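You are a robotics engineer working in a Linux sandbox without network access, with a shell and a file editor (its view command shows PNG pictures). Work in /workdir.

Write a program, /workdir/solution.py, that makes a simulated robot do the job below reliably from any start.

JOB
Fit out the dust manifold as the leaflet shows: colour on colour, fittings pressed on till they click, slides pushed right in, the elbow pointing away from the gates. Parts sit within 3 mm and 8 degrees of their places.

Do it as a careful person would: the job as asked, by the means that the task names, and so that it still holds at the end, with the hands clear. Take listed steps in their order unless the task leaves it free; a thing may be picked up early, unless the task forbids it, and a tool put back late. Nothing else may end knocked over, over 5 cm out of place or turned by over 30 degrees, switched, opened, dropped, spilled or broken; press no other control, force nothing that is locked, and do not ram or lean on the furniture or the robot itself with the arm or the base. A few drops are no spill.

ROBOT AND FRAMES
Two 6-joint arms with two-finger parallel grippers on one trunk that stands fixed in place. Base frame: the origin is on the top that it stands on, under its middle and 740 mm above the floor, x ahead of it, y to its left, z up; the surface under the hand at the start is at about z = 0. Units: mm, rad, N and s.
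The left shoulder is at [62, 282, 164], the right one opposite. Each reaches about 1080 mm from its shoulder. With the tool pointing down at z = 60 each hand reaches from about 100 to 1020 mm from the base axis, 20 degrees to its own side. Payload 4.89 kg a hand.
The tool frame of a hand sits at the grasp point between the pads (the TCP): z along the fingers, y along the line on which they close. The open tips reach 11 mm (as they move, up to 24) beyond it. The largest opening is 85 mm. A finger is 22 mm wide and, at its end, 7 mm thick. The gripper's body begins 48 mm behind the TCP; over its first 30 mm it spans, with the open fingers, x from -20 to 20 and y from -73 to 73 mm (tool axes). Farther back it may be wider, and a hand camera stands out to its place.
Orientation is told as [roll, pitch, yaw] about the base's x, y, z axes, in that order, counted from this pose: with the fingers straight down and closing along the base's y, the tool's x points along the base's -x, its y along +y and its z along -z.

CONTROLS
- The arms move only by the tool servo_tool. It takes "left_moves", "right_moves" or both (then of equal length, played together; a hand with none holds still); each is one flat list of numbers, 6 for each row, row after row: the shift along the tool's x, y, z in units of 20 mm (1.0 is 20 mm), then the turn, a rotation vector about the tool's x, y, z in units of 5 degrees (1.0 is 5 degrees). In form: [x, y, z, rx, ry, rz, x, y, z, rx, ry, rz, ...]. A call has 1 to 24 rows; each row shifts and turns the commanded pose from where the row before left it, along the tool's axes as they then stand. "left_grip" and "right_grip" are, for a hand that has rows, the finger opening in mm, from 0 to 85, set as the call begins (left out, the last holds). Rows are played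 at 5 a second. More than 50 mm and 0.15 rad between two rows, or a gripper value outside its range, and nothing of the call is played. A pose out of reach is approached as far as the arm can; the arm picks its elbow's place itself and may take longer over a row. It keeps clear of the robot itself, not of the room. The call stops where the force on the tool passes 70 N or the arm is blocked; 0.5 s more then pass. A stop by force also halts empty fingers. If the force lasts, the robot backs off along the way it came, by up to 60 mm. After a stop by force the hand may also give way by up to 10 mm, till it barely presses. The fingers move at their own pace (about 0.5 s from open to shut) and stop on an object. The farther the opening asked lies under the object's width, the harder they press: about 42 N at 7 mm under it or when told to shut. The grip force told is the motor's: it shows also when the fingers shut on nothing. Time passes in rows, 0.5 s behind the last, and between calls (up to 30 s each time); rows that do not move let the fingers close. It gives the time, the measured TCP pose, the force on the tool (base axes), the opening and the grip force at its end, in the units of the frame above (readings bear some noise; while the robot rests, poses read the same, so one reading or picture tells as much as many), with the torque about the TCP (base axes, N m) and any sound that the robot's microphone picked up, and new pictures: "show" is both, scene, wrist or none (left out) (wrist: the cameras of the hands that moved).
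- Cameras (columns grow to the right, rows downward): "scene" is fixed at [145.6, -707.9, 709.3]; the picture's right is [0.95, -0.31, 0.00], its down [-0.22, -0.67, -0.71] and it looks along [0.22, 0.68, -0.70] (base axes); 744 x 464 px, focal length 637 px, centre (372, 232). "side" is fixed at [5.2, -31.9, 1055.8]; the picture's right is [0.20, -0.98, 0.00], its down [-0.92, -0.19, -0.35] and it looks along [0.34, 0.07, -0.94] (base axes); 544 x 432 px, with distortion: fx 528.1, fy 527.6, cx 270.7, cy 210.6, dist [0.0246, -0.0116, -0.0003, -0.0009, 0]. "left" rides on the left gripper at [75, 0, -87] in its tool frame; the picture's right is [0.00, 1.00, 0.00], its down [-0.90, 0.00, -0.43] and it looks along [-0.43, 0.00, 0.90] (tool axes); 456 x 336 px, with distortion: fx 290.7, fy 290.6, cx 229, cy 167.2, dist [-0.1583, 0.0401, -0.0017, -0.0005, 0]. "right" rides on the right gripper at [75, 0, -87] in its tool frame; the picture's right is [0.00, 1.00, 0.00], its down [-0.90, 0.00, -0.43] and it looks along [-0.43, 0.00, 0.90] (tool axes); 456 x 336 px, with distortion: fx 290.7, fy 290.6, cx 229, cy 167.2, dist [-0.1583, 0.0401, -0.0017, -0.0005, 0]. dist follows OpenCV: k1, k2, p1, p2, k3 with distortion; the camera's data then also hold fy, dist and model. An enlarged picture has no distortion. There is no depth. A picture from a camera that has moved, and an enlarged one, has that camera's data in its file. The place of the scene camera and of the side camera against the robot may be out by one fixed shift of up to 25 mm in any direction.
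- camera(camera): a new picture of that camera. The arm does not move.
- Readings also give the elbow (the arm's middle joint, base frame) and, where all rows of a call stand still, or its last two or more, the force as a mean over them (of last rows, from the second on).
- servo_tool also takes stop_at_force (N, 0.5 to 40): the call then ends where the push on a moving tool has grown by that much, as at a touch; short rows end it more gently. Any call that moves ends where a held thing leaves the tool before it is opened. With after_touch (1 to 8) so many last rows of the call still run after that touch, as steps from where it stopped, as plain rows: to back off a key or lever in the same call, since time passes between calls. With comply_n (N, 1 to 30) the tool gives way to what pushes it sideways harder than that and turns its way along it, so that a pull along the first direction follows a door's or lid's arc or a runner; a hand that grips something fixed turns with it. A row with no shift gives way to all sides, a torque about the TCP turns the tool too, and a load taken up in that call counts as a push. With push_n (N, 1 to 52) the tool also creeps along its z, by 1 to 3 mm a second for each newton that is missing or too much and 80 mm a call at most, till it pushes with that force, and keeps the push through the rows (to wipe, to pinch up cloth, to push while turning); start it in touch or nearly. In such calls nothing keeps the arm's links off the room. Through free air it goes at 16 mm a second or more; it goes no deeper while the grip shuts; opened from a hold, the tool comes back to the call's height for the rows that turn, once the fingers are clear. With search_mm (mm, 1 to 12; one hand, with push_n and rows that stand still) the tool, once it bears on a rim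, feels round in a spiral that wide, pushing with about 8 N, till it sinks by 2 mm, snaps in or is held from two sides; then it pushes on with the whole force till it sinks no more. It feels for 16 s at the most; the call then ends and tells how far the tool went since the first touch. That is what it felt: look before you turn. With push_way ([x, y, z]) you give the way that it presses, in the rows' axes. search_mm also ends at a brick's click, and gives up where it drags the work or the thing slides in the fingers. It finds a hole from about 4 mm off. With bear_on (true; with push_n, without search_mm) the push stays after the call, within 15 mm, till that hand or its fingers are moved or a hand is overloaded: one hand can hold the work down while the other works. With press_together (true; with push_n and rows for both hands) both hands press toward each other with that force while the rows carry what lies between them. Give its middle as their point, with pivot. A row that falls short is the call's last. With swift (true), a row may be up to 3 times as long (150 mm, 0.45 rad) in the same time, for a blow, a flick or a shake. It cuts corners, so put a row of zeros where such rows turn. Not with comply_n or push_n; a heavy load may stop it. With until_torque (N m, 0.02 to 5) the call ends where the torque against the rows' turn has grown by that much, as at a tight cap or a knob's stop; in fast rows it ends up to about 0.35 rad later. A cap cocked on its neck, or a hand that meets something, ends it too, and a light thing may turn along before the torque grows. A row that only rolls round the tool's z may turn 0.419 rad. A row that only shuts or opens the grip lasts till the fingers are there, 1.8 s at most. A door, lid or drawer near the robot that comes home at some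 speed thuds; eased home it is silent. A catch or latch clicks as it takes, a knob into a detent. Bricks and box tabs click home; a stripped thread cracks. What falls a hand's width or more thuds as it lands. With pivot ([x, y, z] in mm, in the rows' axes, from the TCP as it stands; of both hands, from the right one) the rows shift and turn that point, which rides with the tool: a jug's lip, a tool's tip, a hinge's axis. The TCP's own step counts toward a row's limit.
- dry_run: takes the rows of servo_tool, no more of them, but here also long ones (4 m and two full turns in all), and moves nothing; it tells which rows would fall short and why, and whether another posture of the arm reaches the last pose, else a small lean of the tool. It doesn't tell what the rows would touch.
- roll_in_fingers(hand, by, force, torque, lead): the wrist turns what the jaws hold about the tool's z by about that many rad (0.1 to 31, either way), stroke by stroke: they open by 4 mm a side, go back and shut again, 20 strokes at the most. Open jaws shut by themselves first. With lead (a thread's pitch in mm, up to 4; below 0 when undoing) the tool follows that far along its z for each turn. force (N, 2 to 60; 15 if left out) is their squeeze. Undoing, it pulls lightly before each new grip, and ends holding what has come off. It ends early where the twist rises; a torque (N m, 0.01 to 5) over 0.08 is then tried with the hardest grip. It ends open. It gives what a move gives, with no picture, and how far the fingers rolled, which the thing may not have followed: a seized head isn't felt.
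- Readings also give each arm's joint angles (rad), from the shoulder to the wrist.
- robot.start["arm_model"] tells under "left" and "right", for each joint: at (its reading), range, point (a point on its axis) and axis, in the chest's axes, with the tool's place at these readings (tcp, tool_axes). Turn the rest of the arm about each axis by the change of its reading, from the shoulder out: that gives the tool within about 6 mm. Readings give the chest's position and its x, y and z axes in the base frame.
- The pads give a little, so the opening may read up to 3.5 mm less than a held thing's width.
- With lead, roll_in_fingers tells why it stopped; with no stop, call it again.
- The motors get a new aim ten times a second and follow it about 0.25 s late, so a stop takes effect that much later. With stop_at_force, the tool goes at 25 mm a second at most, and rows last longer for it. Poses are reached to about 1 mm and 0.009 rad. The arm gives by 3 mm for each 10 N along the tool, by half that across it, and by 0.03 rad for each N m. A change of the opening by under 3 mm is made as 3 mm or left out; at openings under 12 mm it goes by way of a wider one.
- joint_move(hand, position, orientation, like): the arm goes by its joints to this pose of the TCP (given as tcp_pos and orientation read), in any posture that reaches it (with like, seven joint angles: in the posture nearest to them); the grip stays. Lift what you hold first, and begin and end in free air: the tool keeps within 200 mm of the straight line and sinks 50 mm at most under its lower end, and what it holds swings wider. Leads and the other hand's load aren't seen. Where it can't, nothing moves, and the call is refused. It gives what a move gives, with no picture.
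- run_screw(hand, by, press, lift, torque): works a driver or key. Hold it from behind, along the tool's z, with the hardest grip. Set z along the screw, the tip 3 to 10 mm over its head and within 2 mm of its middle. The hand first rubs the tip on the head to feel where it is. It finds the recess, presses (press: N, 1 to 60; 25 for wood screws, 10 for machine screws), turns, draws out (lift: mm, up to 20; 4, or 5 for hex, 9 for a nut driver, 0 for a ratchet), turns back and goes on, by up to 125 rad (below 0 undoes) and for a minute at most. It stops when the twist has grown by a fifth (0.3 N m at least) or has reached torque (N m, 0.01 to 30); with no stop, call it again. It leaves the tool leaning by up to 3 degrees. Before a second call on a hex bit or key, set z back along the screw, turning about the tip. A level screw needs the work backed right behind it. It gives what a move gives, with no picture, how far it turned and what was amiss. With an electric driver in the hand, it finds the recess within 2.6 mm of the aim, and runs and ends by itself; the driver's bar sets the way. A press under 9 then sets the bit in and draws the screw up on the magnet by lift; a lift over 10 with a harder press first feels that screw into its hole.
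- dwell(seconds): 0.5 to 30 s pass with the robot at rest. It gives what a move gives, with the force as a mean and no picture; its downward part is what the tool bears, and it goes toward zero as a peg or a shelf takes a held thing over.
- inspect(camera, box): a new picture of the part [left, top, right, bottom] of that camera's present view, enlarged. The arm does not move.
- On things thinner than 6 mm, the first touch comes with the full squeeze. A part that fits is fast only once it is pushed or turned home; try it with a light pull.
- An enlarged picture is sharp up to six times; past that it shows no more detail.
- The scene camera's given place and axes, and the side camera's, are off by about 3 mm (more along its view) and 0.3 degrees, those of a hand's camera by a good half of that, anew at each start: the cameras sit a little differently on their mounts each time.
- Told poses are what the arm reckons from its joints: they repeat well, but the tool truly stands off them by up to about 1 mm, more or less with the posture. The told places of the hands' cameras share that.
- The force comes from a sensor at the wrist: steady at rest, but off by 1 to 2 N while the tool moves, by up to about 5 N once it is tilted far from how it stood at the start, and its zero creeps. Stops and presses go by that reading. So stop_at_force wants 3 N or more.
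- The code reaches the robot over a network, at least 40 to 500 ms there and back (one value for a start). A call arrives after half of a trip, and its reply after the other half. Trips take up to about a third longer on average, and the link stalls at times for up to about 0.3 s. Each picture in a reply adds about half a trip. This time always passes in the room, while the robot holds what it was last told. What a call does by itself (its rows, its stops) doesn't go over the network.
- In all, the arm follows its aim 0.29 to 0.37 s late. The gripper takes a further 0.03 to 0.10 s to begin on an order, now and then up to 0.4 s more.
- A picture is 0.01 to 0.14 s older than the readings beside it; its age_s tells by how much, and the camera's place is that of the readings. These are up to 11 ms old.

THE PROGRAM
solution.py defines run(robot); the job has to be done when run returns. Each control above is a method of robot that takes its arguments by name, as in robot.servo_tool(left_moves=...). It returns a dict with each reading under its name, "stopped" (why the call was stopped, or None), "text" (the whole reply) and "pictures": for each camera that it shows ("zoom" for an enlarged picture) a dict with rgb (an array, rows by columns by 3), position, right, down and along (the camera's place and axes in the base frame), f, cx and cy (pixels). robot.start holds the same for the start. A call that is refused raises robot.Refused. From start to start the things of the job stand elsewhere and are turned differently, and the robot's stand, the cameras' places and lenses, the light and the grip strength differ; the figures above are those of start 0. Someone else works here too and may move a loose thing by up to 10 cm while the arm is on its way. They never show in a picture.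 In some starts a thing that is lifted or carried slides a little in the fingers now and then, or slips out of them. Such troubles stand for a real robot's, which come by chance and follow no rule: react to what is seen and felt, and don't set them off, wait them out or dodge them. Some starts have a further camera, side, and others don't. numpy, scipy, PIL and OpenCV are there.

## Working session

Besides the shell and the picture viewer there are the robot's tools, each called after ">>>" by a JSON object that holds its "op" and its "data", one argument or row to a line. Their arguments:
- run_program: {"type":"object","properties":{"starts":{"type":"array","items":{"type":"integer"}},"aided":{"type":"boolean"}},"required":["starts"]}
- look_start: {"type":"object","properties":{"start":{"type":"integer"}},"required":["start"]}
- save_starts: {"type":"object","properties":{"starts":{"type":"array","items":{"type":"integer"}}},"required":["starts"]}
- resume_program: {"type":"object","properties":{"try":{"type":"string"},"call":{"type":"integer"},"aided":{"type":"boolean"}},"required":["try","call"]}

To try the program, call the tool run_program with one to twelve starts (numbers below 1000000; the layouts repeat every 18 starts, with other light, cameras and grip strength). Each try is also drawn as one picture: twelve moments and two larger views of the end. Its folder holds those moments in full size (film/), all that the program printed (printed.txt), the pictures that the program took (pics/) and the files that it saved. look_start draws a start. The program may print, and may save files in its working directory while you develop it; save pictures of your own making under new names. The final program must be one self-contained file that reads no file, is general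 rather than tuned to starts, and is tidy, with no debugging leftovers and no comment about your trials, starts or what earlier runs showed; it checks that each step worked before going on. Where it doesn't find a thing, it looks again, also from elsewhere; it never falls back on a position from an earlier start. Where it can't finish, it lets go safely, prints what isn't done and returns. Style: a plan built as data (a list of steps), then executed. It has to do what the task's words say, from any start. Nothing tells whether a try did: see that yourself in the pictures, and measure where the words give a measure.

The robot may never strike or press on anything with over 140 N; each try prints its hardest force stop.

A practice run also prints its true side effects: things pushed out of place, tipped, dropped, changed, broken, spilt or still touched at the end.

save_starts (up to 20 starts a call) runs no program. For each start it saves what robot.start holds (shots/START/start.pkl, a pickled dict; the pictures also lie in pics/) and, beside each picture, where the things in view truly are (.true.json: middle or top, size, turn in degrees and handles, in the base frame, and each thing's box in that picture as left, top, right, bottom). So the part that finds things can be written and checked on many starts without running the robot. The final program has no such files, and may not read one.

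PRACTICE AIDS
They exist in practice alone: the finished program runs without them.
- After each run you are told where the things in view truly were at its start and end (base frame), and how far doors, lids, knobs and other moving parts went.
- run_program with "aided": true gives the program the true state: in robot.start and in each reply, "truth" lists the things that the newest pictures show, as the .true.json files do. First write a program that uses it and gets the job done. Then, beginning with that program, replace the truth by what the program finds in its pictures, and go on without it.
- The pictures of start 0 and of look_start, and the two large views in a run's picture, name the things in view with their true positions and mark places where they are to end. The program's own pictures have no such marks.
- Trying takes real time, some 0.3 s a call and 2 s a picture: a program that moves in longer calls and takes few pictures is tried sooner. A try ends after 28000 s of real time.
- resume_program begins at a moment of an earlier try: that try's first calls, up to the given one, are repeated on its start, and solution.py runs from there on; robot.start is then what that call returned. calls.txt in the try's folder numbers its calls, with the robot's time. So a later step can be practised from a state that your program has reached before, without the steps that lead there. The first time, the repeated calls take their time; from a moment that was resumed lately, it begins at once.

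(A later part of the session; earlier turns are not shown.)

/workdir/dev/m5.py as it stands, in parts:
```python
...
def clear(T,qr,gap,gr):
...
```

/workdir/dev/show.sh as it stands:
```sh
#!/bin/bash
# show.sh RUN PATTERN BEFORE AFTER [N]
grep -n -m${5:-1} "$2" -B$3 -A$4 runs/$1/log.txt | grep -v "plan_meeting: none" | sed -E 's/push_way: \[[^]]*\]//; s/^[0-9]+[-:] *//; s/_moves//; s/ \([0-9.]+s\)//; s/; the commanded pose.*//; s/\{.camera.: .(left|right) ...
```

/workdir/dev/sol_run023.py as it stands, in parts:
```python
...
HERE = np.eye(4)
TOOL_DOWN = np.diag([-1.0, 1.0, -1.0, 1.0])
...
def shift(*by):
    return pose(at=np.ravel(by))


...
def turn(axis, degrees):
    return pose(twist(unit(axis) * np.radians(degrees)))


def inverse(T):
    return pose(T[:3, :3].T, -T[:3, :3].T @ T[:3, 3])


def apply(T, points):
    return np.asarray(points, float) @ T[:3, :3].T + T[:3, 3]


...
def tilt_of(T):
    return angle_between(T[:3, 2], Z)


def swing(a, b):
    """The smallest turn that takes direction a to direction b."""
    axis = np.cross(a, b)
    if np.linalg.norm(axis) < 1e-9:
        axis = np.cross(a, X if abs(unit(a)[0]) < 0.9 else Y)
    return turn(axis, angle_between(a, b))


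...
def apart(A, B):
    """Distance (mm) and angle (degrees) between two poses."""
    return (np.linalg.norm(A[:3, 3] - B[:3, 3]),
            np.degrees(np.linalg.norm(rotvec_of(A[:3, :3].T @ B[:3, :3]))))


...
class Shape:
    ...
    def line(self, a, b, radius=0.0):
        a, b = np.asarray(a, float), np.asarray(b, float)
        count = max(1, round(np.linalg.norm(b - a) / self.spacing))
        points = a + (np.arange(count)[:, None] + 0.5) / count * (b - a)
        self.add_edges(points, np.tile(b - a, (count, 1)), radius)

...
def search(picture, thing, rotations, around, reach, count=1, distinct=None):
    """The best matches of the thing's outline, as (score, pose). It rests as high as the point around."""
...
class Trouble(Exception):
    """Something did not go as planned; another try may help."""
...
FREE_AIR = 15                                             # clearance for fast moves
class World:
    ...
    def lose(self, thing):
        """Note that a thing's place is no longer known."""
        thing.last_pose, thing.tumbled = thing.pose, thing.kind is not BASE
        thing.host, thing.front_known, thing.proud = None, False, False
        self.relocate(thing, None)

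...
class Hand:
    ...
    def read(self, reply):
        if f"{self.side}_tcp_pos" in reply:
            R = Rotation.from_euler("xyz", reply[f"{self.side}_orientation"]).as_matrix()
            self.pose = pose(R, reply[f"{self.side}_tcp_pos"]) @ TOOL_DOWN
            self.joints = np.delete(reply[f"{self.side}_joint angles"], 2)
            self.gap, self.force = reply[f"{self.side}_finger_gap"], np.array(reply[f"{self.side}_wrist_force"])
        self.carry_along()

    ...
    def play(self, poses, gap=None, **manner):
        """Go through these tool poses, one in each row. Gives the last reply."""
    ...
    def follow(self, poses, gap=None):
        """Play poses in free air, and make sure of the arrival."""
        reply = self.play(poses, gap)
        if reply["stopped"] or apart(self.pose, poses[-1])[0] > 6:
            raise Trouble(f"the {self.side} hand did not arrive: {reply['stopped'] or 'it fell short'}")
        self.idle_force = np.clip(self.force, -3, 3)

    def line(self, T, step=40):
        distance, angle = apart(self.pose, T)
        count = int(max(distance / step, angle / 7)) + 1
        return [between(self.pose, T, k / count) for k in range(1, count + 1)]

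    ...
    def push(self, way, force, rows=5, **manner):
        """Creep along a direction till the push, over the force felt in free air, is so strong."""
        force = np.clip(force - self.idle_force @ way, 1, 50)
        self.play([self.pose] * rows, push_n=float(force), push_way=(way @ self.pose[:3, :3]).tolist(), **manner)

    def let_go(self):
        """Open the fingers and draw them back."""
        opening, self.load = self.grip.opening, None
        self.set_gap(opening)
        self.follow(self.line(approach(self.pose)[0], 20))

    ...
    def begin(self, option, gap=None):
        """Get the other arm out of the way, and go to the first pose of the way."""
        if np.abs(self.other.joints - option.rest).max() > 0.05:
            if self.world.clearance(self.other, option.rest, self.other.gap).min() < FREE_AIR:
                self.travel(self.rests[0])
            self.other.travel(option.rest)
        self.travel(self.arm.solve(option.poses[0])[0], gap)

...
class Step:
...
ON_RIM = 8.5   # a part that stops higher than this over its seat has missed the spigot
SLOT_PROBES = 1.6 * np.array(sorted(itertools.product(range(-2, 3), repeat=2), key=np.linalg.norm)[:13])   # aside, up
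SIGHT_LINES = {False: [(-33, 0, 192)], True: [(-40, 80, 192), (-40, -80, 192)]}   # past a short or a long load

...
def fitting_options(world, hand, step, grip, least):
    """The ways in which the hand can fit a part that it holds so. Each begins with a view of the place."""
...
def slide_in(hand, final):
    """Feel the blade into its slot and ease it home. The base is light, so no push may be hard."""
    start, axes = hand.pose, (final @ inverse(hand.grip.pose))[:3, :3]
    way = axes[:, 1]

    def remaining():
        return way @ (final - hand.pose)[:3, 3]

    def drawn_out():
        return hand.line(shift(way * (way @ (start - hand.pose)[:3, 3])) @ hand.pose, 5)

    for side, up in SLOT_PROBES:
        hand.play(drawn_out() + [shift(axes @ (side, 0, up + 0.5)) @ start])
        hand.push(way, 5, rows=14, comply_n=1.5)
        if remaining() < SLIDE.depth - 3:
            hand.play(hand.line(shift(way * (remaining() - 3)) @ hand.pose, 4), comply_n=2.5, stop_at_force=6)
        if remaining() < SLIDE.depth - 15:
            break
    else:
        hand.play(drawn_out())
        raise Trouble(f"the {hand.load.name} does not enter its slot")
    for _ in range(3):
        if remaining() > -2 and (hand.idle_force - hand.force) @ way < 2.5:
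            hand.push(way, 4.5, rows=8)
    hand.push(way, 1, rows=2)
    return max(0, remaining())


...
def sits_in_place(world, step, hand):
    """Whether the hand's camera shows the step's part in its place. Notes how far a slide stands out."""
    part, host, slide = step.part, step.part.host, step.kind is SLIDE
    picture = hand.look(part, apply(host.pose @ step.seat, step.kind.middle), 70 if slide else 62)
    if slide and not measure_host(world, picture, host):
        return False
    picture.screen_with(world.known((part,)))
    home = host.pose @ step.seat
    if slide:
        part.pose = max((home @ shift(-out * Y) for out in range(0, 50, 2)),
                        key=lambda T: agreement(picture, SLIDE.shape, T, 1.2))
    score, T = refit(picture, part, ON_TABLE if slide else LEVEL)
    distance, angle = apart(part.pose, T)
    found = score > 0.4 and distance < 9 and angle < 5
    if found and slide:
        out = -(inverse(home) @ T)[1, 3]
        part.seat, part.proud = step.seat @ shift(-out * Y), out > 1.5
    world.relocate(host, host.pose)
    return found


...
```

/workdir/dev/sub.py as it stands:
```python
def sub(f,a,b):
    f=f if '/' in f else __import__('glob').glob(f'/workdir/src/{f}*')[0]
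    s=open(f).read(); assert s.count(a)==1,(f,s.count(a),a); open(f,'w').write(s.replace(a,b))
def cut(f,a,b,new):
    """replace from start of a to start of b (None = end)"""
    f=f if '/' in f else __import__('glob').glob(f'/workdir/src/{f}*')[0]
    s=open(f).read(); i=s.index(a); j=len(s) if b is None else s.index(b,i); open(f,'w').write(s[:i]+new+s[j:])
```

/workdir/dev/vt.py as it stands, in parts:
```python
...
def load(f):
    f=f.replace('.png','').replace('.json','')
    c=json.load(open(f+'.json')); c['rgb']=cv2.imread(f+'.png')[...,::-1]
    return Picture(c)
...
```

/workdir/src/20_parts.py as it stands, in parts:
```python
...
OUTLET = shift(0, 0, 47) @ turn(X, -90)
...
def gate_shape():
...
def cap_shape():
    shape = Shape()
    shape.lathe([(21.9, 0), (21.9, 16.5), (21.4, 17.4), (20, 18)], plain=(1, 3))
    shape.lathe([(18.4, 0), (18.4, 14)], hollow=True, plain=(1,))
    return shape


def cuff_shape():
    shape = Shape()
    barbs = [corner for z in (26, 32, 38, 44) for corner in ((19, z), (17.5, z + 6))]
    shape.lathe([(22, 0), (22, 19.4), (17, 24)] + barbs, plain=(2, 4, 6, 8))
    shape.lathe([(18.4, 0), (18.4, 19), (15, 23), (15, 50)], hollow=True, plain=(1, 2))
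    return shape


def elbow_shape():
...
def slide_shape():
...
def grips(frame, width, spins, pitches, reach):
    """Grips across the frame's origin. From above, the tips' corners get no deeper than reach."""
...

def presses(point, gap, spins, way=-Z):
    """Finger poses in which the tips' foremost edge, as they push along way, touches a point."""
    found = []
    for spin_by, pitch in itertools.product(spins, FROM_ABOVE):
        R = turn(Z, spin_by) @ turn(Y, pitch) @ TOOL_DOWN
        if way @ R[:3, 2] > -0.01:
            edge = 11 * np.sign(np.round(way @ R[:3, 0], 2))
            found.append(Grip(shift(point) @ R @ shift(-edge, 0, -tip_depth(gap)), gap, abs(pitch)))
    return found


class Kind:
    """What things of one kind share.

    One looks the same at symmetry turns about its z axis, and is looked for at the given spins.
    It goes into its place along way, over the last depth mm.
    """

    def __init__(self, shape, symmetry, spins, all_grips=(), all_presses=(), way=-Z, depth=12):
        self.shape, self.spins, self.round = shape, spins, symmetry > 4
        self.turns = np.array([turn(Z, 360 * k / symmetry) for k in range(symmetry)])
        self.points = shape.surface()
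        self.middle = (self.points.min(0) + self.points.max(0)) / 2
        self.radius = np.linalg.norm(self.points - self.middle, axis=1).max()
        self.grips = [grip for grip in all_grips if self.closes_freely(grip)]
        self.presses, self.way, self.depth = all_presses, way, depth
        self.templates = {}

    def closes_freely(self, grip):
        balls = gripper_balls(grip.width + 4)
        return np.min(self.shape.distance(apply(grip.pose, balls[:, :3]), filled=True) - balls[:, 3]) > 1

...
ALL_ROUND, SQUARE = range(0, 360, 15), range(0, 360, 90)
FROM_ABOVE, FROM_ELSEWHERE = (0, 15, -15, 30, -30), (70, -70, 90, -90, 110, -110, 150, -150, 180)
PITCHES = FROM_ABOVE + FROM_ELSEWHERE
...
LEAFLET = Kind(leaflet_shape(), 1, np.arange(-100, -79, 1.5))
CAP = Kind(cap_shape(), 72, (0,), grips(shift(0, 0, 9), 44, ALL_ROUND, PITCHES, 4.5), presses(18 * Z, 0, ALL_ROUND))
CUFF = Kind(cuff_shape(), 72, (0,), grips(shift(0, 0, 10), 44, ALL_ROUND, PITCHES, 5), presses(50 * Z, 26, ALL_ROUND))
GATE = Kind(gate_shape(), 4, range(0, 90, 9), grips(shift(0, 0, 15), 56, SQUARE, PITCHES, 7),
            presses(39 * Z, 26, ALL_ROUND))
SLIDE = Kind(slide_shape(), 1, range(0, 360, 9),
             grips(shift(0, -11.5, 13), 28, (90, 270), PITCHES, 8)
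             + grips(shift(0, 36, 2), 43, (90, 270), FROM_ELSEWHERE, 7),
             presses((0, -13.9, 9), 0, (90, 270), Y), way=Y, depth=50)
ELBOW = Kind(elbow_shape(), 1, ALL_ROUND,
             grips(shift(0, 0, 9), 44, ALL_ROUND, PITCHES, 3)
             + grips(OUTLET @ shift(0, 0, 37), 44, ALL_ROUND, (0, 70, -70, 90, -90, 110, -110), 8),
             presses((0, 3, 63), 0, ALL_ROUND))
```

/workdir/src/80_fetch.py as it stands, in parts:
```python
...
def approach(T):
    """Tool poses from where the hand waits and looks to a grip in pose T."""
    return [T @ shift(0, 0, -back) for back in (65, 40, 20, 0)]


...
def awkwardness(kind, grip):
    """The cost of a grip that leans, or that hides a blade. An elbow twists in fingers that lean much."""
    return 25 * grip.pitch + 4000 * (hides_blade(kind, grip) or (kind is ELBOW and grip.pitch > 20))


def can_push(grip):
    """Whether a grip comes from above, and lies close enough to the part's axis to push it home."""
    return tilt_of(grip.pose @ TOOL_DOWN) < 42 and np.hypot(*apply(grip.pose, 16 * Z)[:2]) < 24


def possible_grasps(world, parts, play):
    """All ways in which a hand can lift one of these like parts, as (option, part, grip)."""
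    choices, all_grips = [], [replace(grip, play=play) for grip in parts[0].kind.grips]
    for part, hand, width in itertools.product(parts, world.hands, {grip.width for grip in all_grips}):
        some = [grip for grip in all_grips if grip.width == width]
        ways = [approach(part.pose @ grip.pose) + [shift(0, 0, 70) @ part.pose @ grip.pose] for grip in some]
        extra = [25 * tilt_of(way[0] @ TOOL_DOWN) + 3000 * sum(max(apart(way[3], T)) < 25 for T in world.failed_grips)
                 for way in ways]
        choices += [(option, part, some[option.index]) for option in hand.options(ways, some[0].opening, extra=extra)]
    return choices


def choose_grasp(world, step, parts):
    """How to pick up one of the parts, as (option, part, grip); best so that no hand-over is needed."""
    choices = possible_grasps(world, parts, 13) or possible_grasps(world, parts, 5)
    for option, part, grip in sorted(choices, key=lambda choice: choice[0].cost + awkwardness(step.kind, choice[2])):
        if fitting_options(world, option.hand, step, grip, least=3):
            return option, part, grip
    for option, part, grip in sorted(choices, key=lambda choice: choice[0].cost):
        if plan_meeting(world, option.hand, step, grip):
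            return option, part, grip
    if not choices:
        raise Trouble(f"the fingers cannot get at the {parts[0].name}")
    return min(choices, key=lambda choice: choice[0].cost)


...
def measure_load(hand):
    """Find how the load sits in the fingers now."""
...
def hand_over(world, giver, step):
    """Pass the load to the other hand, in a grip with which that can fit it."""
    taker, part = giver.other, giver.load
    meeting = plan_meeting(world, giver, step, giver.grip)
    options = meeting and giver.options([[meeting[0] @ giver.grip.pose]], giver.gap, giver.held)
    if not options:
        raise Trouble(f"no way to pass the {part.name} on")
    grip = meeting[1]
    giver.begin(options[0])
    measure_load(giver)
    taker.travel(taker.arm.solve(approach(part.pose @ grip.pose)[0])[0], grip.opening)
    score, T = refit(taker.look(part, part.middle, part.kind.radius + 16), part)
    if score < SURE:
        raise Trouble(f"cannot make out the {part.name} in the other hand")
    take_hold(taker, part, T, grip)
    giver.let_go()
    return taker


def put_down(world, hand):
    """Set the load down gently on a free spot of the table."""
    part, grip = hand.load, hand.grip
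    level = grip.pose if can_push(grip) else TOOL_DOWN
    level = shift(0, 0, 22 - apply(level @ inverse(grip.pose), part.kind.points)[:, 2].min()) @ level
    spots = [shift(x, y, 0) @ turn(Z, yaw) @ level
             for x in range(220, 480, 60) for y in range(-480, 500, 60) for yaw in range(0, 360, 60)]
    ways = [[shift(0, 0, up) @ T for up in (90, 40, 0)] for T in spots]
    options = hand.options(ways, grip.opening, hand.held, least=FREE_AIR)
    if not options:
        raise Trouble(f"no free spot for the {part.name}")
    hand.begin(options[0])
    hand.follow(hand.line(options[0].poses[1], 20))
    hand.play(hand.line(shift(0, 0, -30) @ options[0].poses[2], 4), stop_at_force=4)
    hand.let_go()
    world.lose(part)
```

View /workdir/tmp/m.png

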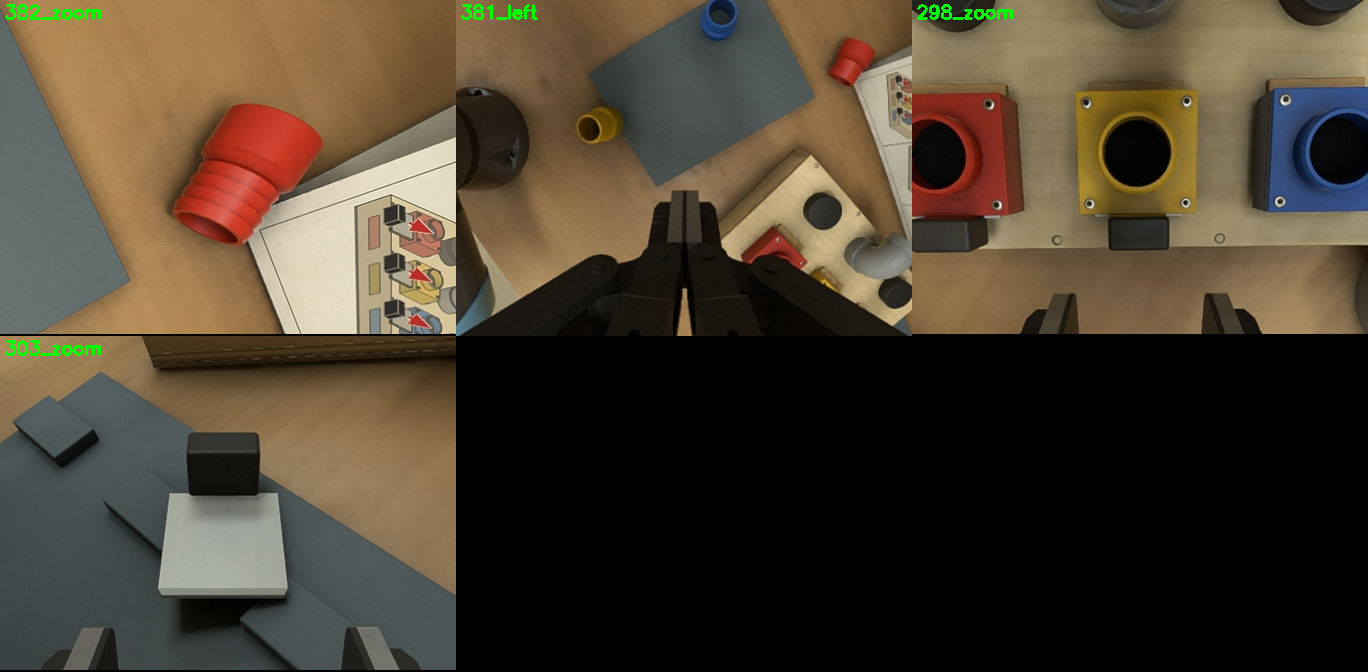

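```bash
cd /workdir && W=175 dev/show.sh 023_start28 "STEP red gate's slide" 0 130 | grep -v "^#[0-9]* t[0-9.]* {\(left\|right\): [0-9]*} " | sed -E 's/\[[-0-9., ]*\] F/F/' | head -120
```

```text
== STEP red gate's slide
> choose_grasp: slide 2 left pitch 15 w 28 cost 2459 [ -0. -16.4 31.1] yaw 90.0 tilt 165.0
#197 t374.4 {left: 1, left_grip: 41.0} -> [179.1, 72.2, 154.7] F[-1.4, 0.6, 0.4] gap 41.5 
#200 pic70 inspect left 
> recognise: slide 2 0.88 [ 168.5 -267.1 17.5] yaw -89.9 tilt 0.4
> refit: slide 2 0.88 [ 168.5 -267.1 17.5] yaw -89.9 tilt 0.5 moved [-0. -1.3 0.1] 0.7deg
> choose_grasp: slide 2 left pitch 15 w 28 cost 771 [ -0. -16.4 31.1] yaw 90.0 tilt 165.0
#201 t385.6 {left: 2, left_grip: 41.0} -> [140.6, -265.8, 87.1] F[-0.7, 0.1, 0.2] gap 41.5 
#202 t388.2 {left: 5, stop_at_force: 7} -> [152.3, -266.9, 48.9] F[-0.6, -0.6, 0.8] gap 41.5 
#203 t390.2 {left: 1, left_grip: 0.0} -> [152.2, -267.2, 49.1] F[-0.7, -0.2, 0.9] gap 28.1 
#205 pic71 inspect left 
> refit: slide 2 0.80 [ 168.9 -269.1 86.5] yaw -88.9 tilt 0.5 moved [-1.3 -1.3 -0.8] 1.4deg
#208 pic72 inspect left 
> refit: red gate 0.73 [358.2 81. 61.1] yaw 175.6 tilt 0.0 moved [-0.4 -1.1 -0.6] 0.0deg
#209 pic73 inspect left 
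> refit: slide 2 0.80 [453. 147.8 167. ] yaw 175.2 tilt 0.7 moved [0. 0.1 0.2] 0.6deg
#212 pic74 inspect left 
> refit: slide 2 0.83 [365. 164.6 85.9] yaw 175.2 tilt 0.5 moved [ 0.1 -0. 0.2] 0.2deg
#216 t414.9 {left: 14, push_n: 6.25, , comply_n: 1.5} -> [367.7, 175.6, 110.2] F[-0.1, 1.6, -0.2] gap 28.1 
#218 t420.3 {left: 14, push_n: 6.25, , comply_n: 1.5} -> [369.0, 176.7, 110.2] F[-0.2, 4.3, 0.2] gap 28.1 
#220 t425.5 {left: 14, push_n: 6.25, , comply_n: 1.5} -> [368.4, 177.9, 108.0] F[0.5, 4.9, -0.7] gap 28.1 
#222 t430.7 {left: 14, push_n: 6.25, , comply_n: 1.5} -> [367.4, 173.3, 111.3] F[0.2, 1.8, -0.6] gap 28.1 
#224 t436.1 {left: 14, push_n: 6.25, , comply_n: 1.5} -> [366.9, 173.1, 109.9] F[0.2, 1.3, -1.2] gap 28.1 
#226 t441.5 {left: 14, push_n: 6.25, , comply_n: 1.5} -> [369.4, 177.3, 108.4] F[-0.1, 7.5, -0.5] gap 28.1 
#228 t446.7 {left: 14, push_n: 6.25, , comply_n: 1.5} -> [368.7, 173.7, 110.9] F[-0.4, 1.5, -0.8] gap 28.1 
#230 t452.1 {left: 14, push_n: 6.25, , comply_n: 1.5} -> [366.8, 177.6, 108.3] F[0.1, 7.4, 0.0] gap 28.1 
#232 t457.3 {left: 14, push_n: 6.25, , comply_n: 1.5} -> [367.2, 177.3, 111.7] F[0.2, 5.0, 0.2] gap 28.1 
#234 t462.5 {left: 14, push_n: 6.25, , comply_n: 1.5} -> [370.6, 176.8, 109.8] F[0.2, 7.4, 0.1] gap 28.1 
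#236 t467.7 {left: 14, push_n: 6.25, , comply_n: 1.5} -> [368.4, 177.7, 105.9] F[-0.1, 5.5, -0.1] gap 28.1 
#238 t472.9 {left: 14, push_n: 6.25, , comply_n: 1.5} -> [367.6, 177.2, 113.4] F[-0.5, 5.1, 0.0] gap 28.1 
#240 t478.1 {left: 14, push_n: 6.25, , comply_n: 1.5} -> [365.7, 177.3, 109.7] F[1.2, 5.1, 0.6] gap 28.1 
red gate's slide: the slide 2 does not enter its slot
#242 t481.6 {seconds: 1.5} -> [127.3, -807.2, 260.2] F[0.6, 1.0, -1.3] gap 56.9 
#243 t485.0 {left: 5, stop_at_force: 15} -> [365.0, 180.3, 169.4] F[0.2, 0.6, -1.2] gap 28.1 
== STEP red gate's slide
#244 pic75 inspect left 
> refit: slide 2 0.82 [361.7 164. 137.3] yaw 174.9 tilt 0.5 moved [-0. 0.1 0. ] 0.6deg
#246 pic76 inspect left 
> refit: red gate 0.69 [358.5 80.2 61.1] yaw 175.4 tilt 0.0 moved [ 0.3 -0.8 0. ] 0.2deg
#247 pic77 inspect left 
> refit: slide 2 0.77 [456.6 149.9 165.1] yaw 175.4 tilt 0.6 moved [-0.1 -0. -0.4] 0.4deg
#250 pic78 inspect left 
> refit: slide 2 0.84 [365.8 163.6 85.5] yaw 175.3 tilt 0.4 moved [ 0.1 -0. 0.3] 0.3deg
#254 t500.7 {left: 14, push_n: 6.26, , comply_n: 1.5} -> [367.8, 177.1, 109.5] F[0.1, 8.0, 0.9] gap 28.1 
#256 t505.9 {left: 14, push_n: 6.26, , comply_n: 1.5} -> [369.3, 176.9, 109.2] F[0.4, 4.6, -0.4] gap 28.1 
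#258 t511.1 {left: 14, push_n: 6.26, , comply_n: 1.5} -> [368.1, 177.1, 108.0] F[0.1, 5.0, 1.0] gap 28.1 
#260 t516.3 {left: 14, push_n: 6.26, , comply_n: 1.5} -> [367.2, 170.7, 111.3] F[0.1, 1.7, 0.1] gap 28.1 
#261 t519.5 {left: 11, comply_n: 2.5, stop_at_force: 6} -> [363.6, 127.5, 111.3] F[2.2, 1.7, -0.8] gap 28.1 
#262 t522.1 {left: 8, push_n: 5.76, } -> [363.6, 125.7, 111.4] F[0.0, 8.1, 0.3] gap 28.1 
#263 t523.5 {left: 2, push_n: 2.26, } -> [363.6, 125.9, 111.3] F[-0.4, 1.9, -0.4] gap 28.1 
#264 t524.9 {left: 1, left_grip: 41.1} -> [363.6, 125.9, 111.2] F[-0.4, 0.9, -0.2] gap 40.8 
#266 pic79 inspect left 
> refit: red gate 0.70 [358.7 80.1 61.9] yaw 175.3 tilt 0.0 moved [ 0.2 -0. 0.8] 0.1deg
> refit: slide 2 0.63 [361. 108.2 78.2] yaw 175.0 tilt 0.0 moved [-0.2 -1.5 0. ] 0.3deg
> check_place: slide 2 proud False [0. 1.5 0. ]
== STEP yellow gate's slide
> choose_grasp: slide 3 left pitch 15 w 28 cost 2410 [ -0. -16.4 31.1] yaw 90.0 tilt 165.0
#270 pic80 inspect left 
> recognise: slide 3 0.78 [ 256.5 -267. 17.5] yaw -89.8 tilt 0.4
> refit: slide 3 0.78 [ 256.5 -267. 17.5] yaw -89.8 tilt 0.4 moved [-0.1 -1.8 -0.8] 0.6deg
> choose_grasp: slide 3 left pitch 15 w 28 cost 721 [ -0. -16.4 31.1] yaw 90.0 tilt 165.0
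#271 t541.4 {left: 2, left_grip: 41.0} -> [229.5, -265.9, 87.5] F[-0.9, 0.6, -0.8] gap 40.8 
#272 t543.9 {left: 5, stop_at_force: 7} -> [240.1, -267.0, 48.7] F[-0.9, 0.3, -0.5] gap 40.8 
#273 t545.3 {left: 1, left_grip: 0.0} -> [240.1, -266.9, 48.9] F[-0.7, 0.2, 0.9] gap 28.3 
#275 pic81 inspect left 
> refit: slide 3 0.78 [ 257.3 -269.4 86.3] yaw -88.1 tilt 0.8 moved [-0.6 -1.1 -0.7] 2.3deg
#278 pic82 inspect left 
> refit: yellow gate 0.67 [268.9 86.8 61.9] yaw 174.8 tilt 0.0 moved [-0. -0.3 0. ] 0.7deg
#279 pic83 inspect left 
> refit: slide 3 0.81 [367.1 150.4 169.2] yaw 175.2 tilt 0.6 moved [-0. 0. 0.2] 0.6deg
#282 pic84 inspect left 
> refit: slide 3 0.82 [277.2 170.6 86.4] yaw 174.7 tilt 0.1 moved [ 0. -0. 0.1] 0.0deg
#286 t569.9 {left: 14, push_n: 5.96, , comply_n: 1.5} -> [279.4, 180.7, 110.0] F[-0.1, 1.6, 0.1] gap 28.3 
#288 t575.4 {left: 14, push_n: 5.96, , comply_n: 1.5} -> [281.7, 184.6, 110.3] F[0.5, 5.5, -0.6] gap 28.3 
#290 t580.5 {left: 14, push_n: 5.96, , comply_n: 1.5} -> [280.3, 185.3, 108.6] F[0.0, 5.4, -0.1] gap 28.3 
#292 t585.7 {left: 14, push_n: 5.96, , comply_n: 1.5} -> [280.0, 179.5, 110.7] F[0.1, 1.5, -0.3] gap 28.1 
#294 t591.1 {left: 14, push_n: 5.96, , comply_n: 1.5} -> [278.5, 184.9, 110.5] F[0.9, 5.2, -1.4] gap 28.1 
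#296 t596.3 {left: 14, push_n: 5.96, , comply_n: 1.5} -> [281.4, 185.2, 108.5] F[-0.1, 5.6, -0.4] gap 28.1 
#298 t601.5 {left: 14, push_n: 5.96, , comply_n: 1.5} -> [281.3, 181.3, 110.8] F[0.0, 1.3, -0.5] gap 28.1 
```

```bash
cd /workdir && cat > dev/p3.py <<'E'
import sys,re,glob,numpy as np
for d in sorted(sum((glob.glob(f'runs/{p}*') for p in sys.argv[1:]),[])):
    L=open(d+'/log.txt').read().splitlines(); out=[]; prev=None; idle=None
    for l in L:
        m=re.search(r'-> \[([^]]*)\] \[[^]]*\] F\[([^]]*)\]',l)
        if l.startswith('== STEP') and out and out[-1]!='|': out.append('|')
        if not m: continue
        p,f=(np.array(eval(g)) for g in m.groups())
        if 'comply_n: 1.5' in l: out.append(f"{np.linalg.norm((p-prev)[:2]):.1f}/{np.linalg.norm((f-pf)[:2]):.1f}")
        if 'comply_n: 2.5' in l: out.append(f"IN{np.linalg.norm(p-prev):.0f}")
        prev,pf=p,f
    print(d[5:],' '.join(out)[:420])
E
python3 dev/p3.py 023; W=190 dev/show.sh 023_start49 "elbow is not in its place" 42 2 | sed -E 's/\] \[[-0-9., ]*\] F/] F/'
```

```text
023_start28 5.1/0.6 3.5/3.3 2.0/3.9 5.7/0.9 7.6/0.9 3.6/7.1 5.6/0.4 3.7/6.5 2.0/4.1 2.7/7.0 1.3/4.6 1.8/4.2 2.1/4.1 | 2.0/6.8 0.4/3.5 0.2/3.2 6.5/0.9 IN43 | 6.7/0.6 2.9/4.9 1.8/4.6 6.3/0.6 3.2/4.6 1.0/5.4 4.9/0.6 1.7/4.9 1.5/4.2 0.6/4.9 1.0/4.3 0.9/4.5 0.8/4.9 | 8.3/0.4 5.1/4.6 1.9/4.7 6.4/0.5 7.6/1.6 3.2/4.9 1.8/4.9 2.5/5.0 7.8/0.8 IN43 | 2.8/4.5 1.2/8.5 0.5/3.9 6.4/0.7 6.5/0.2 2.8/4.2 1.8/4.4 1.2/5.2 6.6/0.9 2.4/4.6 1.7/3.1 5.
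023_start38 14.1/0.3 IN38 | 9.2/0.2 IN43 | 3.1/5.2 2.0/3.9 7.7/1.3 IN41 |
023_start47 6.9/1.8 7.5/1.3 IN43 | 7.5/0.5 4.3/4.1 2.0/3.8 6.9/0.6 IN43 | 10.8/0.8 IN41 |
023_start48 10.2/2.1 IN42 | 15.0/0.1 IN36 | 13.7/0.4 IN38 |
023_start49 4.3/3.5 3.9/5.3 3.5/4.4 13.5/0.1 IN37 | 3.4/4.0 2.2/4.5 2.6/4.2 9.7/0.5 IN42 | 7.2/0.7 4.1/4.7 2.9/3.0 9.8/1.0 IN41 |
023_start52 18.3/0.3 IN13 | 12.1/1.6 IN41 | 14.2/0.9 IN38 |
023_start53 10.7/0.8 IN41 | 10.6/0.2 IN41 | 11.4/0.7 IN39 |
023_start61 9.4/0.6 IN41 | 14.3/1.0 IN38 |
> refit: elbow 0.67 [338.7 1.1 257.8] yaw -24.6 tilt 91.6 moved [-1.4 0.2 -2. ] 1.1deg
#103 t197.8 {left: 2, left_grip: 57.0} -> [369.7, 63.2, 280.4] F[-0.8, -2.8, -1.2] gap 57.2 
#104 t200.3 {left: 4, stop_at_force: 7} -> [355.2, 29.4, 266.8] F[-0.1, -2.4, -0.9] gap 57.2 
#105 t202.2 {left: 1, left_grip: 0.0} -> [354.9, 29.5, 267.6] F[-1.4, -1.2, -1.0] gap 44.0 
#106 t203.4 {right: 1, right_grip: 56.2} -> [352.6, -5.2, 266.1] F[2.9, -3.6, 1.4] gap 56.4 
#107 t205.1 {right: 4} -> [375.7, -58.1, 294.7] F[1.9, -3.4, 1.1] gap 56.4 
#108 pic45 inspect left 
> refit: elbow 0.67 [338.6 -0.5 257.6] yaw -13.7 tilt 94.4 moved [-0.9 -0.9 -1. ] 3.4deg
#109 t211.2 {right: 22} -> [128.0, -807.4, 259.9] F[0.2, -0.2, 0.2] gap 56.4 
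#110 t216.0 {left: 19} -> [292.9, -64.3, 182.7] F[-2.1, -0.4, 1.8] gap 44.0 
#111 pic46 camera left 
> refit: base 0.72 [328.5 -91.3 1. ] yaw -82.7 tilt 0.0 moved [ 0.6 5.1 -0.5] 0.3deg
#112 pic47 inspect left 
> refit: elbow 0.63 [301.6 -51.4 150.3] yaw -77.1 tilt 1.4 moved [-0.4 0.2 0.1] 5.9deg
#113 t218.7 {left: 3} -> [365.6, -96.0, 183.4] F[-2.7, 0.6, 1.6] gap 44.0 
#114 t220.3 {left: 4} -> [365.7, -97.4, 119.7] F[-2.4, 0.2, 1.8] gap 44.0 
#115 pic48 inspect left 
> refit: elbow 0.62 [377.1 -85.3 88. ] yaw -84.0 tilt 0.6 moved [0.4 0.2 0. ] 1.1deg
#116 t222.1 {left: 1} -> [365.6, -97.4, 111.6] F[-2.1, -0.6, 1.2] gap 44.0 
#117 t223.1 {left: 1} -> [365.7, -97.4, 112.9] F[-2.2, -0.6, 1.7] gap 44.0 
#118 t226.2 {left: 11, push_n: 9.7, } -> [365.8, -97.3, 97.1] F[-1.9, 0.4, 2.3] gap 44.0 
#119 t228.1 {left: 5, push_n: 17.7, } -> [366.4, -97.4, 95.1] F[-5.8, 5.2, 17.2] gap 44.0 [heard: snap]
#120 t229.8 {left: 4, push_n: 3.7, } -> [366.4, -97.3, 95.2] F[-2.9, -0.8, 2.4] gap 44.0 
#121 t231.1 {left: 1, left_grip: 57.0} -> [366.4, -97.3, 95.2] F[-2.7, -0.5, 2.3] gap 56.8 
#122 t232.8 {left: 4} -> [341.7, -121.9, 149.3] F[-1.6, 0.2, 1.3] gap 56.8 
#123 pic49 inspect left 
> refit: elbow 0.59 [376.2 -85.6 63.6] yaw -88.6 tilt 0.0 moved [ 0.1 -0.4 0.6] 5.8deg
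#124 t236.0 {left: 7} -> [415.6, -60.8, 224.6] F[-1.0, -0.4, -0.2] gap 56.8 
#125 pic50 camera left 
> refit: base 0.72 [328.6 -91.3 -0.1] yaw -82.8 tilt 0.0 moved [ 0.1 -0. -1.1] 0.1deg
#126 pic51 inspect left 
> refit: elbow 0.65 [376.2 -85.5 62.6] yaw -89.6 tilt 0.0 moved [ 0. -0.2 0.7] 6.7deg
#127 t238.4 {left: 1} -> [416.1, -60.5, 221.8] F[0.2, -1.0, 0.2] gap 56.8 
#128 pic52 camera left 
> refit: base 0.71 [328.3 -91.4 -0.2] yaw -82.8 tilt 0.0 moved [-0.3 -0.1 -0.1] 0.0deg
#129 pic53 inspect left 
> refit: elbow 0.66 [376.1 -85.6 62.4] yaw -89.6 tilt 0.0 moved [ 0.2 -0.2 0.6] 6.8deg
#130 t240.9 {left: 1} -> [415.9, -60.6, 221.8] F[-0.1, -1.0, -0.1] gap 56.8 
#131 pic54 camera left 
> refit: base 0.71 [328.5 -91.4 0. ] yaw -82.8 tilt 0.0 moved [ 0.2 -0. 0.3] 0.0deg
#132 pic55 inspect left 
> refit: elbow 0.65 [376.3 -85.7 62.6] yaw -89.6 tilt 0.0 moved [ 0.2 -0.2 0.5] 6.7deg
elbow: the elbow is not in its place
#133 t244.3 {seconds: 1.5} -> [128.3, -807.4, 260.2] F[0.7, -0.3, 0.5] gap 56.4 
== STEP elbow
```

```bash
cd /workdir && cat > tmp/ed.py <<'E'
exec(open('/workdir/dev/sub.py').read())
# slide entry
sub('85','''SLOT_PROBES = 1.6 * np.array(sorted(itertools.product(range(-2, 3), repeat=2), key=np.linalg.norm)[:13])   # aside, up
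''','''SLOT_PROBES = [(1.6 * side, 1.6 * up + 0.8) for side, up in (
    (0, 0), (0, 1), (0, -1), (1, 0), (-1, 0), (1, 1), (-1, 1), (1, -1), (-1, -1), (0, 2), (0, -2), (2, 0), (-2, 0))]
''')
sub('85','''    def drawn_out():
''','''    def runs_freely():
        return (hand.idle_force - hand.force) @ way < 2.5

    def drawn_out():
''')
sub('85','''(side, 0, up + 0.5)) @ start])
        hand.push(way, 5, rows=14, comply_n=1.5)
''','''(side, 0, up)) @ start])
        for _ in range(3):
            hand.push(way, 5, rows=14, comply_n=1.5)
            if remaining() < SLIDE.depth - 5 or not runs_freely():
                break
''')
sub('85','''remaining() > -2 and (hand.idle_force - hand.force) @ way < 2.5:''','''remaining() > -2 and runs_freely():''')
# regrip by way of the table
sub('85','''    if not options:
        hand = hand_over(world, hand, step)
        measure_load(hand)
        options = fitting_options(world, hand, step, hand.grip, least=-2)
    if not options:
        raise Trouble(f"the {hand.load.name} cannot be fitted as it is held")
''','''    if not options and hand_over(world, hand, step):
        hand = hand.other
        measure_load(hand)
        options = fitting_options(world, hand, step, hand.grip, least=-2)
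    if not options:
        put_down(world, hand, step)
        raise Trouble("the part has to be gripped anew")
''')
sub('80','''in a grip with which that can fit it."""
    taker, part = giver.other, giver.load''','''in a grip with which that can fit it. Tells whether there was a way."""
    taker, part = giver.other, giver.load''')
sub('80','''        raise Trouble(f"no way to pass the {part.name} on")
''','''        return False
''')
sub('80','''    giver.let_go()
    return taker
''','''    giver.let_go()
    return True
''')
cut('80','def put_down(world, hand):','    hand.let_go()\n    world.lose(part)','''def handy_spots(world, step, spots, part):
    """Indices of poses from which a hand can pick the part up in a grip that is good for the step."""
    for grip in sorted(step.kind.grips, key=lambda grip: awkwardness(step.kind, grip)):
        for hand in world.hands:
            if fitting_options(world, hand, step, grip, least=3):
                options = hand.options([approach(T @ grip.pose) for T in spots], grip.opening, without=(part,), least=3)
                if options:
                    return [option.index for option in options]
    return []


def put_down(world, hand, step=None):
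    """Set the load down gently on a free spot of the table, best where it lies ready for the step."""
    part, grip = hand.load, hand.grip
    level = HERE if can_push(grip) else TOOL_DOWN @ inverse(grip.pose)
    level = shift(0, 0, -apply(level, part.kind.points)[:, 2].min()) @ level
    spots = [shift(x, y, 0) @ turn(Z, yaw) @ level
             for x in range(220, 480, 60) for y in range(-480, 500, 60) for yaw in range(0, 360, 60)]
    ways = [[shift(0, 0, up) @ T @ grip.pose for up in (112, 62, 22)] for T in spots]
    options = hand.options(ways, grip.opening, hand.held, least=FREE_AIR)
    if not options:
        raise Trouble(f"no free spot for the {part.name}")
    handy = step and handy_spots(world, step, [spots[option.index] for option in options], part)
    option = options[min(handy or [0])]
    hand.begin(option)
    hand.follow(hand.line(option.poses[1], 20))
    hand.play(hand.line(shift(0, 0, -30) @ option.poses[2], 4), stop_at_force=4)
''')
cut('80','def possible_grasps(','def choose_grasp(','''def possible_grasps(world, parts, all_grips, play):
    """All ways in which a hand can lift one of these like parts, as (option, part, grip)."""
    choices = []
    for part, hand, width in itertools.product(parts, world.hands, {grip.width for grip in all_grips}):
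        some = [replace(grip, play=play) for grip in all_grips if grip.width == width]
        ways = [approach(part.pose @ grip.pose) + [shift(0, 0, 70) @ part.pose @ grip.pose] for grip in some]
        options = hand.options(ways, some[0].opening, extra=[25 * tilt_of(way[0] @ TOOL_DOWN) for way in ways])
        choices += [(option, part, some[option.index]) for option in options
                    if all(max(apart(option.poses[3], T)) > 20 for T in world.failed_grips)]
    return choices


''')
sub('80','''    choices = possible_grasps(world, parts, 13) or possible_grasps(world, parts, 5)
''','''    for all_grips, play in itertools.product((step.kind.grips, step.kind.spare_grips), (13, 5)):
        choices = possible_grasps(world, parts, all_grips, play)
        if choices:
            break
    else:
        world.failed_grips.clear()
        world.lose(parts[0])
        raise Trouble(f"the fingers cannot get at the {parts[0].name}")
''')
sub('80','''    if not choices:
        raise Trouble(f"the fingers cannot get at the {parts[0].name}")
    return min''','''    return min''')
sub('20','''    It goes into its place along way, over the last depth mm.
''','''    It goes into its place along way, over the last depth mm. Spare grips get it out of a tight spot.
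''')
sub('20','''all_grips=(), all_presses=(), way''','''all_grips=(), spare_grips=(), all_presses=(), way''')
sub('20','''        self.grips = [grip for grip in all_grips if self.closes_freely(grip)]
''','''        self.grips, self.spare_grips = (list(filter(self.closes_freely, some)) for some in (all_grips, spare_grips))
''')
sub('20','''def presses(point''','''def pinches(point, axis, width):
    """Grips that close along an axis through a point, from all around that axis."""
    return grips(shift(point) @ swing(Y, axis), width, (0, 180), range(-165, 181, 15), 7)


def presses(point''')
s=open('/workdir/src/20_parts.py').read()
s=s[:s.index('CAP = Kind(')]+'''CAP = Kind(cap_shape(), 72, (0,),
           grips(shift(0, 0, 9), 44, ALL_ROUND, PITCHES, 4.5),
           pinches(9 * Z, Z, 18),
           presses(18 * Z, 0, ALL_ROUND))
CUFF = Kind(cuff_shape(), 72, (0,),
            grips(shift(0, 0, 10), 44, ALL_ROUND, PITCHES, 5),
            grips(shift(0, 0, 40), 38, ALL_ROUND, PITCHES, 7) + pinches(25 * Z, Z, 50),
            presses(50 * Z, 26, ALL_ROUND))
GATE = Kind(gate_shape(), 4, range(0, 90, 9),
            grips(shift(0, 0, 15), 56, SQUARE, PITCHES, 7),
            grips(shift(0, 0, 35), 36, ALL_ROUND, PITCHES, 4) + pinches(19.5 * Z, Z, 39),
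            presses(39 * Z, 26, ALL_ROUND))
SLIDE = Kind(slide_shape(), 1, range(0, 360, 9),
             grips(shift(0, -11.5, 13), 28, (90, 270), PITCHES, 8)
             + grips(shift(0, 36, 2), 43, (90, 270), FROM_ELSEWHERE, 7),
             pinches((0, -6.1, 15), Y, 15.5) + pinches((0, -6.1, 12), Z, 24),
             presses((0, -13.9, 9), 0, (90, 270), Y), way=Y, depth=50)
ELBOW = Kind(elbow_shape(), 1, ALL_ROUND,
             grips(shift(0, 0, 9), 44, ALL_ROUND, PITCHES, 3)
             + grips(OUTLET @ shift(0, 0, 37), 44, ALL_ROUND, (0, 70, -70, 90, -90, 110, -110), 8),
             grips(shift(0, 7.1, 39.9) @ turn(X, -45), 39, ALL_ROUND, (70, -70, 90, -90, 110, -110), 7),
             presses((0, 3, 63), 0, ALL_ROUND))
'''
open('/workdir/src/20_parts.py','w').write(s)
E
cat dev/sub.py; python3 tmp/ed.py; sed -n '/^def put_down/,$p' src/80_fetch.py; sed -n '/^def possible_grasps/,/^def fetch/p' src/80_fetch.py; cat dev/vt.py | tail -40; cat dev/k1.py
```

```text
def sub(f,a,b):
    f=f if '/' in f else __import__('glob').glob(f'/workdir/src/{f}*')[0]
    s=open(f).read(); assert s.count(a)==1,(f,s.count(a),a); open(f,'w').write(s.replace(a,b))
def cut(f,a,b,new):
    """replace from start of a to start of b (None = end)"""
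    f=f if '/' in f else __import__('glob').glob(f'/workdir/src/{f}*')[0]
    s=open(f).read(); i=s.index(a); j=len(s) if b is None else s.index(b,i); open(f,'w').write(s[:i]+new+s[j:])
def put_down(world, hand, step=None):
    """Set the load down gently on a free spot of the table, best where it lies ready for the step."""
    part, grip = hand.load, hand.grip
    level = HERE if can_push(grip) else TOOL_DOWN @ inverse(grip.pose)
    level = shift(0, 0, -apply(level, part.kind.points)[:, 2].min()) @ level
    spots = [shift(x, y, 0) @ turn(Z, yaw) @ level
             for x in range(220, 480, 60) for y in range(-480, 500, 60) for yaw in range(0, 360, 60)]
    ways = [[shift(0, 0, up) @ T @ grip.pose for up in (112, 62, 22)] for T in spots]
    options = hand.options(ways, grip.opening, hand.held, least=FREE_AIR)
    if not options:
        raise Trouble(f"no free spot for the {part.name}")
    handy = step and handy_spots(world, step, [spots[option.index] for option in options], part)
    option = options[min(handy or [0])]
    hand.begin(option)
    hand.follow(hand.line(option.poses[1], 20))
    hand.play(hand.line(shift(0, 0, -30) @ option.poses[2], 4), stop_at_force=4)
    hand.let_go()
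    world.lose(part)
def possible_grasps(world, parts, all_grips, play):
    """All ways in which a hand can lift one of these like parts, as (option, part, grip)."""
    choices = []
    for part, hand, width in itertools.product(parts, world.hands, {grip.width for grip in all_grips}):
        some = [replace(grip, play=play) for grip in all_grips if grip.width == width]
        ways = [approach(part.pose @ grip.pose) + [shift(0, 0, 70) @ part.pose @ grip.pose] for grip in some]
        options = hand.options(ways, some[0].opening, extra=[25 * tilt_of(way[0] @ TOOL_DOWN) for way in ways])
        choices += [(option, part, some[option.index]) for option in options
                    if all(max(apart(option.poses[3], T)) > 20 for T in world.failed_grips)]
    return choices


def choose_grasp(world, step, parts):
    """How to pick up one of the parts, as (option, part, grip); best so that no hand-over is needed."""
    for all_grips, play in itertools.product((step.kind.grips, step.kind.spare_grips), (13, 5)):
        choices = possible_grasps(world, parts, all_grips, play)
        if choices:
            break
    else:
        world.failed_grips.clear()
        world.lose(parts[0])
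        raise Trouble(f"the fingers cannot get at the {parts[0].name}")
    for option, part, grip in sorted(choices, key=lambda choice: choice[0].cost + awkwardness(step.kind, choice[2])):
        if fitting_options(world, option.hand, step, grip, least=3):
            return option, part, grip
    for option, part, grip in sorted(choices, key=lambda choice: choice[0].cost):
        if plan_meeting(world, option.hand, step, grip):
            return option, part, grip
    return min(choices, key=lambda choice: choice[0].cost)


def fetch(world, step):
    p=Picture(e['shot']); p.mark_robot(*e['body']); return p
def draw(pic,items,s=2,col=(0,255,0)):
    im=cv2.resize(np.clip(pic.rgb[...,::-1],0,255).astype(np.uint8),None,fx=s,fy=s,interpolation=cv2.INTER_CUBIC)
    for shape,T in items:
        l,t=pic.outline(shape,T)
        for u in pic.project(apply(T,l))[0]:
            u=((u+.5)*s-.5); cv2.circle(im,(int(u[0]*16),int(u[1]*16)),int(12*min(s,1.5)),col,-1,cv2.LINE_AA,4)
    return im
sys.path.insert(0,'/workdir/tmp')
from mont import mont
def desc(T): return f"at {T[:3,3].round(1)} yaw {heading(T[:3,0]):.1f} tilt {angle_between(T[:3,2],Z):.1f}"
def rect(pic,T,xr,yr,s=4,grid=10):
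    xs=np.arange(xr[0],xr[1],1/s)+.5/s; ys=np.arange(yr[1],yr[0],-1/s)-.5/s
    G=np.stack([*np.meshgrid(xs,ys),np.zeros((len(ys),len(xs)))],-1)
    im=np.ascontiguousarray(np.clip(sample(pic.rgb,pic.project(apply(T,G))[0]),0,255)[...,::-1].astype(np.uint8))
    for x in range(int(np.ceil(xr[0]/grid))*grid,xr[1],grid):
        for y in range(int(np.ceil(yr[0]/grid))*grid,yr[1],grid):
            cv2.circle(im,(int((x-xr[0])*s),int((yr[1]-y)*s)),2 if x==0 or y==0 else 1,(0,255,0),-1)
    return im
import re
def logged(run):
    """yield (picture file, line index, lines) for each picture of a logged run"""
    files=[f for f in sorted(glob.glob(f'/workdir/runs/{run}/pics/*.png'),key=lambda f:int(os.path.basename(f).split('_')[0])) if '/000_' not in f]
    L=open(f'/workdir/runs/{run}/log.txt').read().split('\n'); out=[]
    for i,l in enumerate(L):
        m=re.search(r' pic(\d+) ',l)
        if m: out.append((files[int(m[1])-1],i,L))
    return out
def parse(l):
    m=re.search(r': (.*?) (-?\d\.\d\d) \[(.*?)\] yaw (\S+) tilt (\S+)',l)
    return m[1],float(m[2]),shift(*map(float,m[3].split()))@turn(Z,float(m[4]))
def restore(run,n,layout=0):
    """World as it was at state_n.pkl, on a kinematic fake robot"""
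    from fake import Fake
    st=pickle.load(open(f'/workdir/runs/{run}/state_{n}.pkl','rb'))
    w=World(Fake(layout),all_things()); w.spigot_colours=st['colours']
    for name,t in w.things.items():
        t.pose,h,t.seat,t.front_known=st[name]; t.host=h and w.things[h]
    for h in w.hands: h.joints=h.rests[0].copy(); h.pose=h.arm.chain(h.joints)[0][0]
    return w,make_plan(w.spigot_colours)
import sys; sys.path.insert(0,'dev')
from vt import *
np.set_printoptions(suppress=True,precision=1,linewidth=200)
def why(world,hand,Q,gap,held=None,rest=None,without=()):
    """print the closest pairs"""
    arm, gripper = hand.arm, gripper_balls(gap); T, links = arm.chain(Q); tool = placed(T, gripper)
    centres, radii, link = arm.link_balls(links)
    centres, radii = np.concatenate([centres, tool], 1)[0], np.concatenate([radii, gripper[:, 3]]); link = np.concatenate([link, np.full(len(gripper), 8)])
    allowance = np.where(link < 8, 12, np.where(radii > 15, 4, 0)); mv=link>1; out={}
    def add(n,d,m): k=np.argmin(np.where(m,d,1e9)); out[n]=(round(d[k],1),int(link[k]),round(radii[k]))
    add('things',world.things_distance(centres,without)-radii-allowance,mv); add('furn',world.furniture_distance(centres)-radii-10,mv)
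    for own, first, margin in ((0, 5, 32), (1, 5, 30), (2, 5, 30), (4, 8, 22), (5, 8, 0)):
        add(f'own{own}',rod_distance(centres,*links[0,own],arm.RADII[own])-radii-margin,link>=first)
    To,lo=hand.other.arm.chain(hand.other.joints if rest is None else rest)
    for j in range(8): add(f'oth{j}',rod_distance(centres,*lo[0,j],arm.RADII[j])-radii-22,link>=0)
    b=gripper_balls(hand.other.gap); add('othgrip',(cdist(centres,placed(To,b)[0])-b[:,3]).min(1)-radii-2,link>=0)
    return sorted(out.items(),key=lambda x:x[1][0])[:2]
if __name__=='__main__':
    w,plan=restore('017_start25',247); step=plan[8]; seat=w.things[step.host].pose@step.seat; print(step.name,desc(seat))
    for hand in w.hands:
        for grip in SLIDE.grips:
            if not can_push(grip): continue
            way=fitting_way(SLIDE,seat,grip); Q=hand.arm.solve(way)
            print(hand.side,round(grip.pitch),desc(grip.pose))
            for T,q in list(zip(way,Q))[:3]: print('    ',T[:3,3],'nan' if np.isnan(q).any() else why(w,hand,q,grip.opening,rest=hand.other.rests[2]))
    # start 20
    w,plan=restore('017_start20',422)
    P=lambda p,o:pose(Rotation.from_euler('xyz',o).as_matrix(),p)@TOOL_DOWN
    w.right.joints=w.right.arm.solve(P([220.7, 94.8, 239.9],[0.001, 0.262, 2.093]))[0]; w.right.gap=57.7
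    q=w.left.arm.solve(P([361.7, 679.3, 235.8],[-0.082, 0.096, 1.089]))[0]; print(q,w.left.rests[0],why(w,w.left,q,41),why(w,w.left,w.left.rests[0],41))
```

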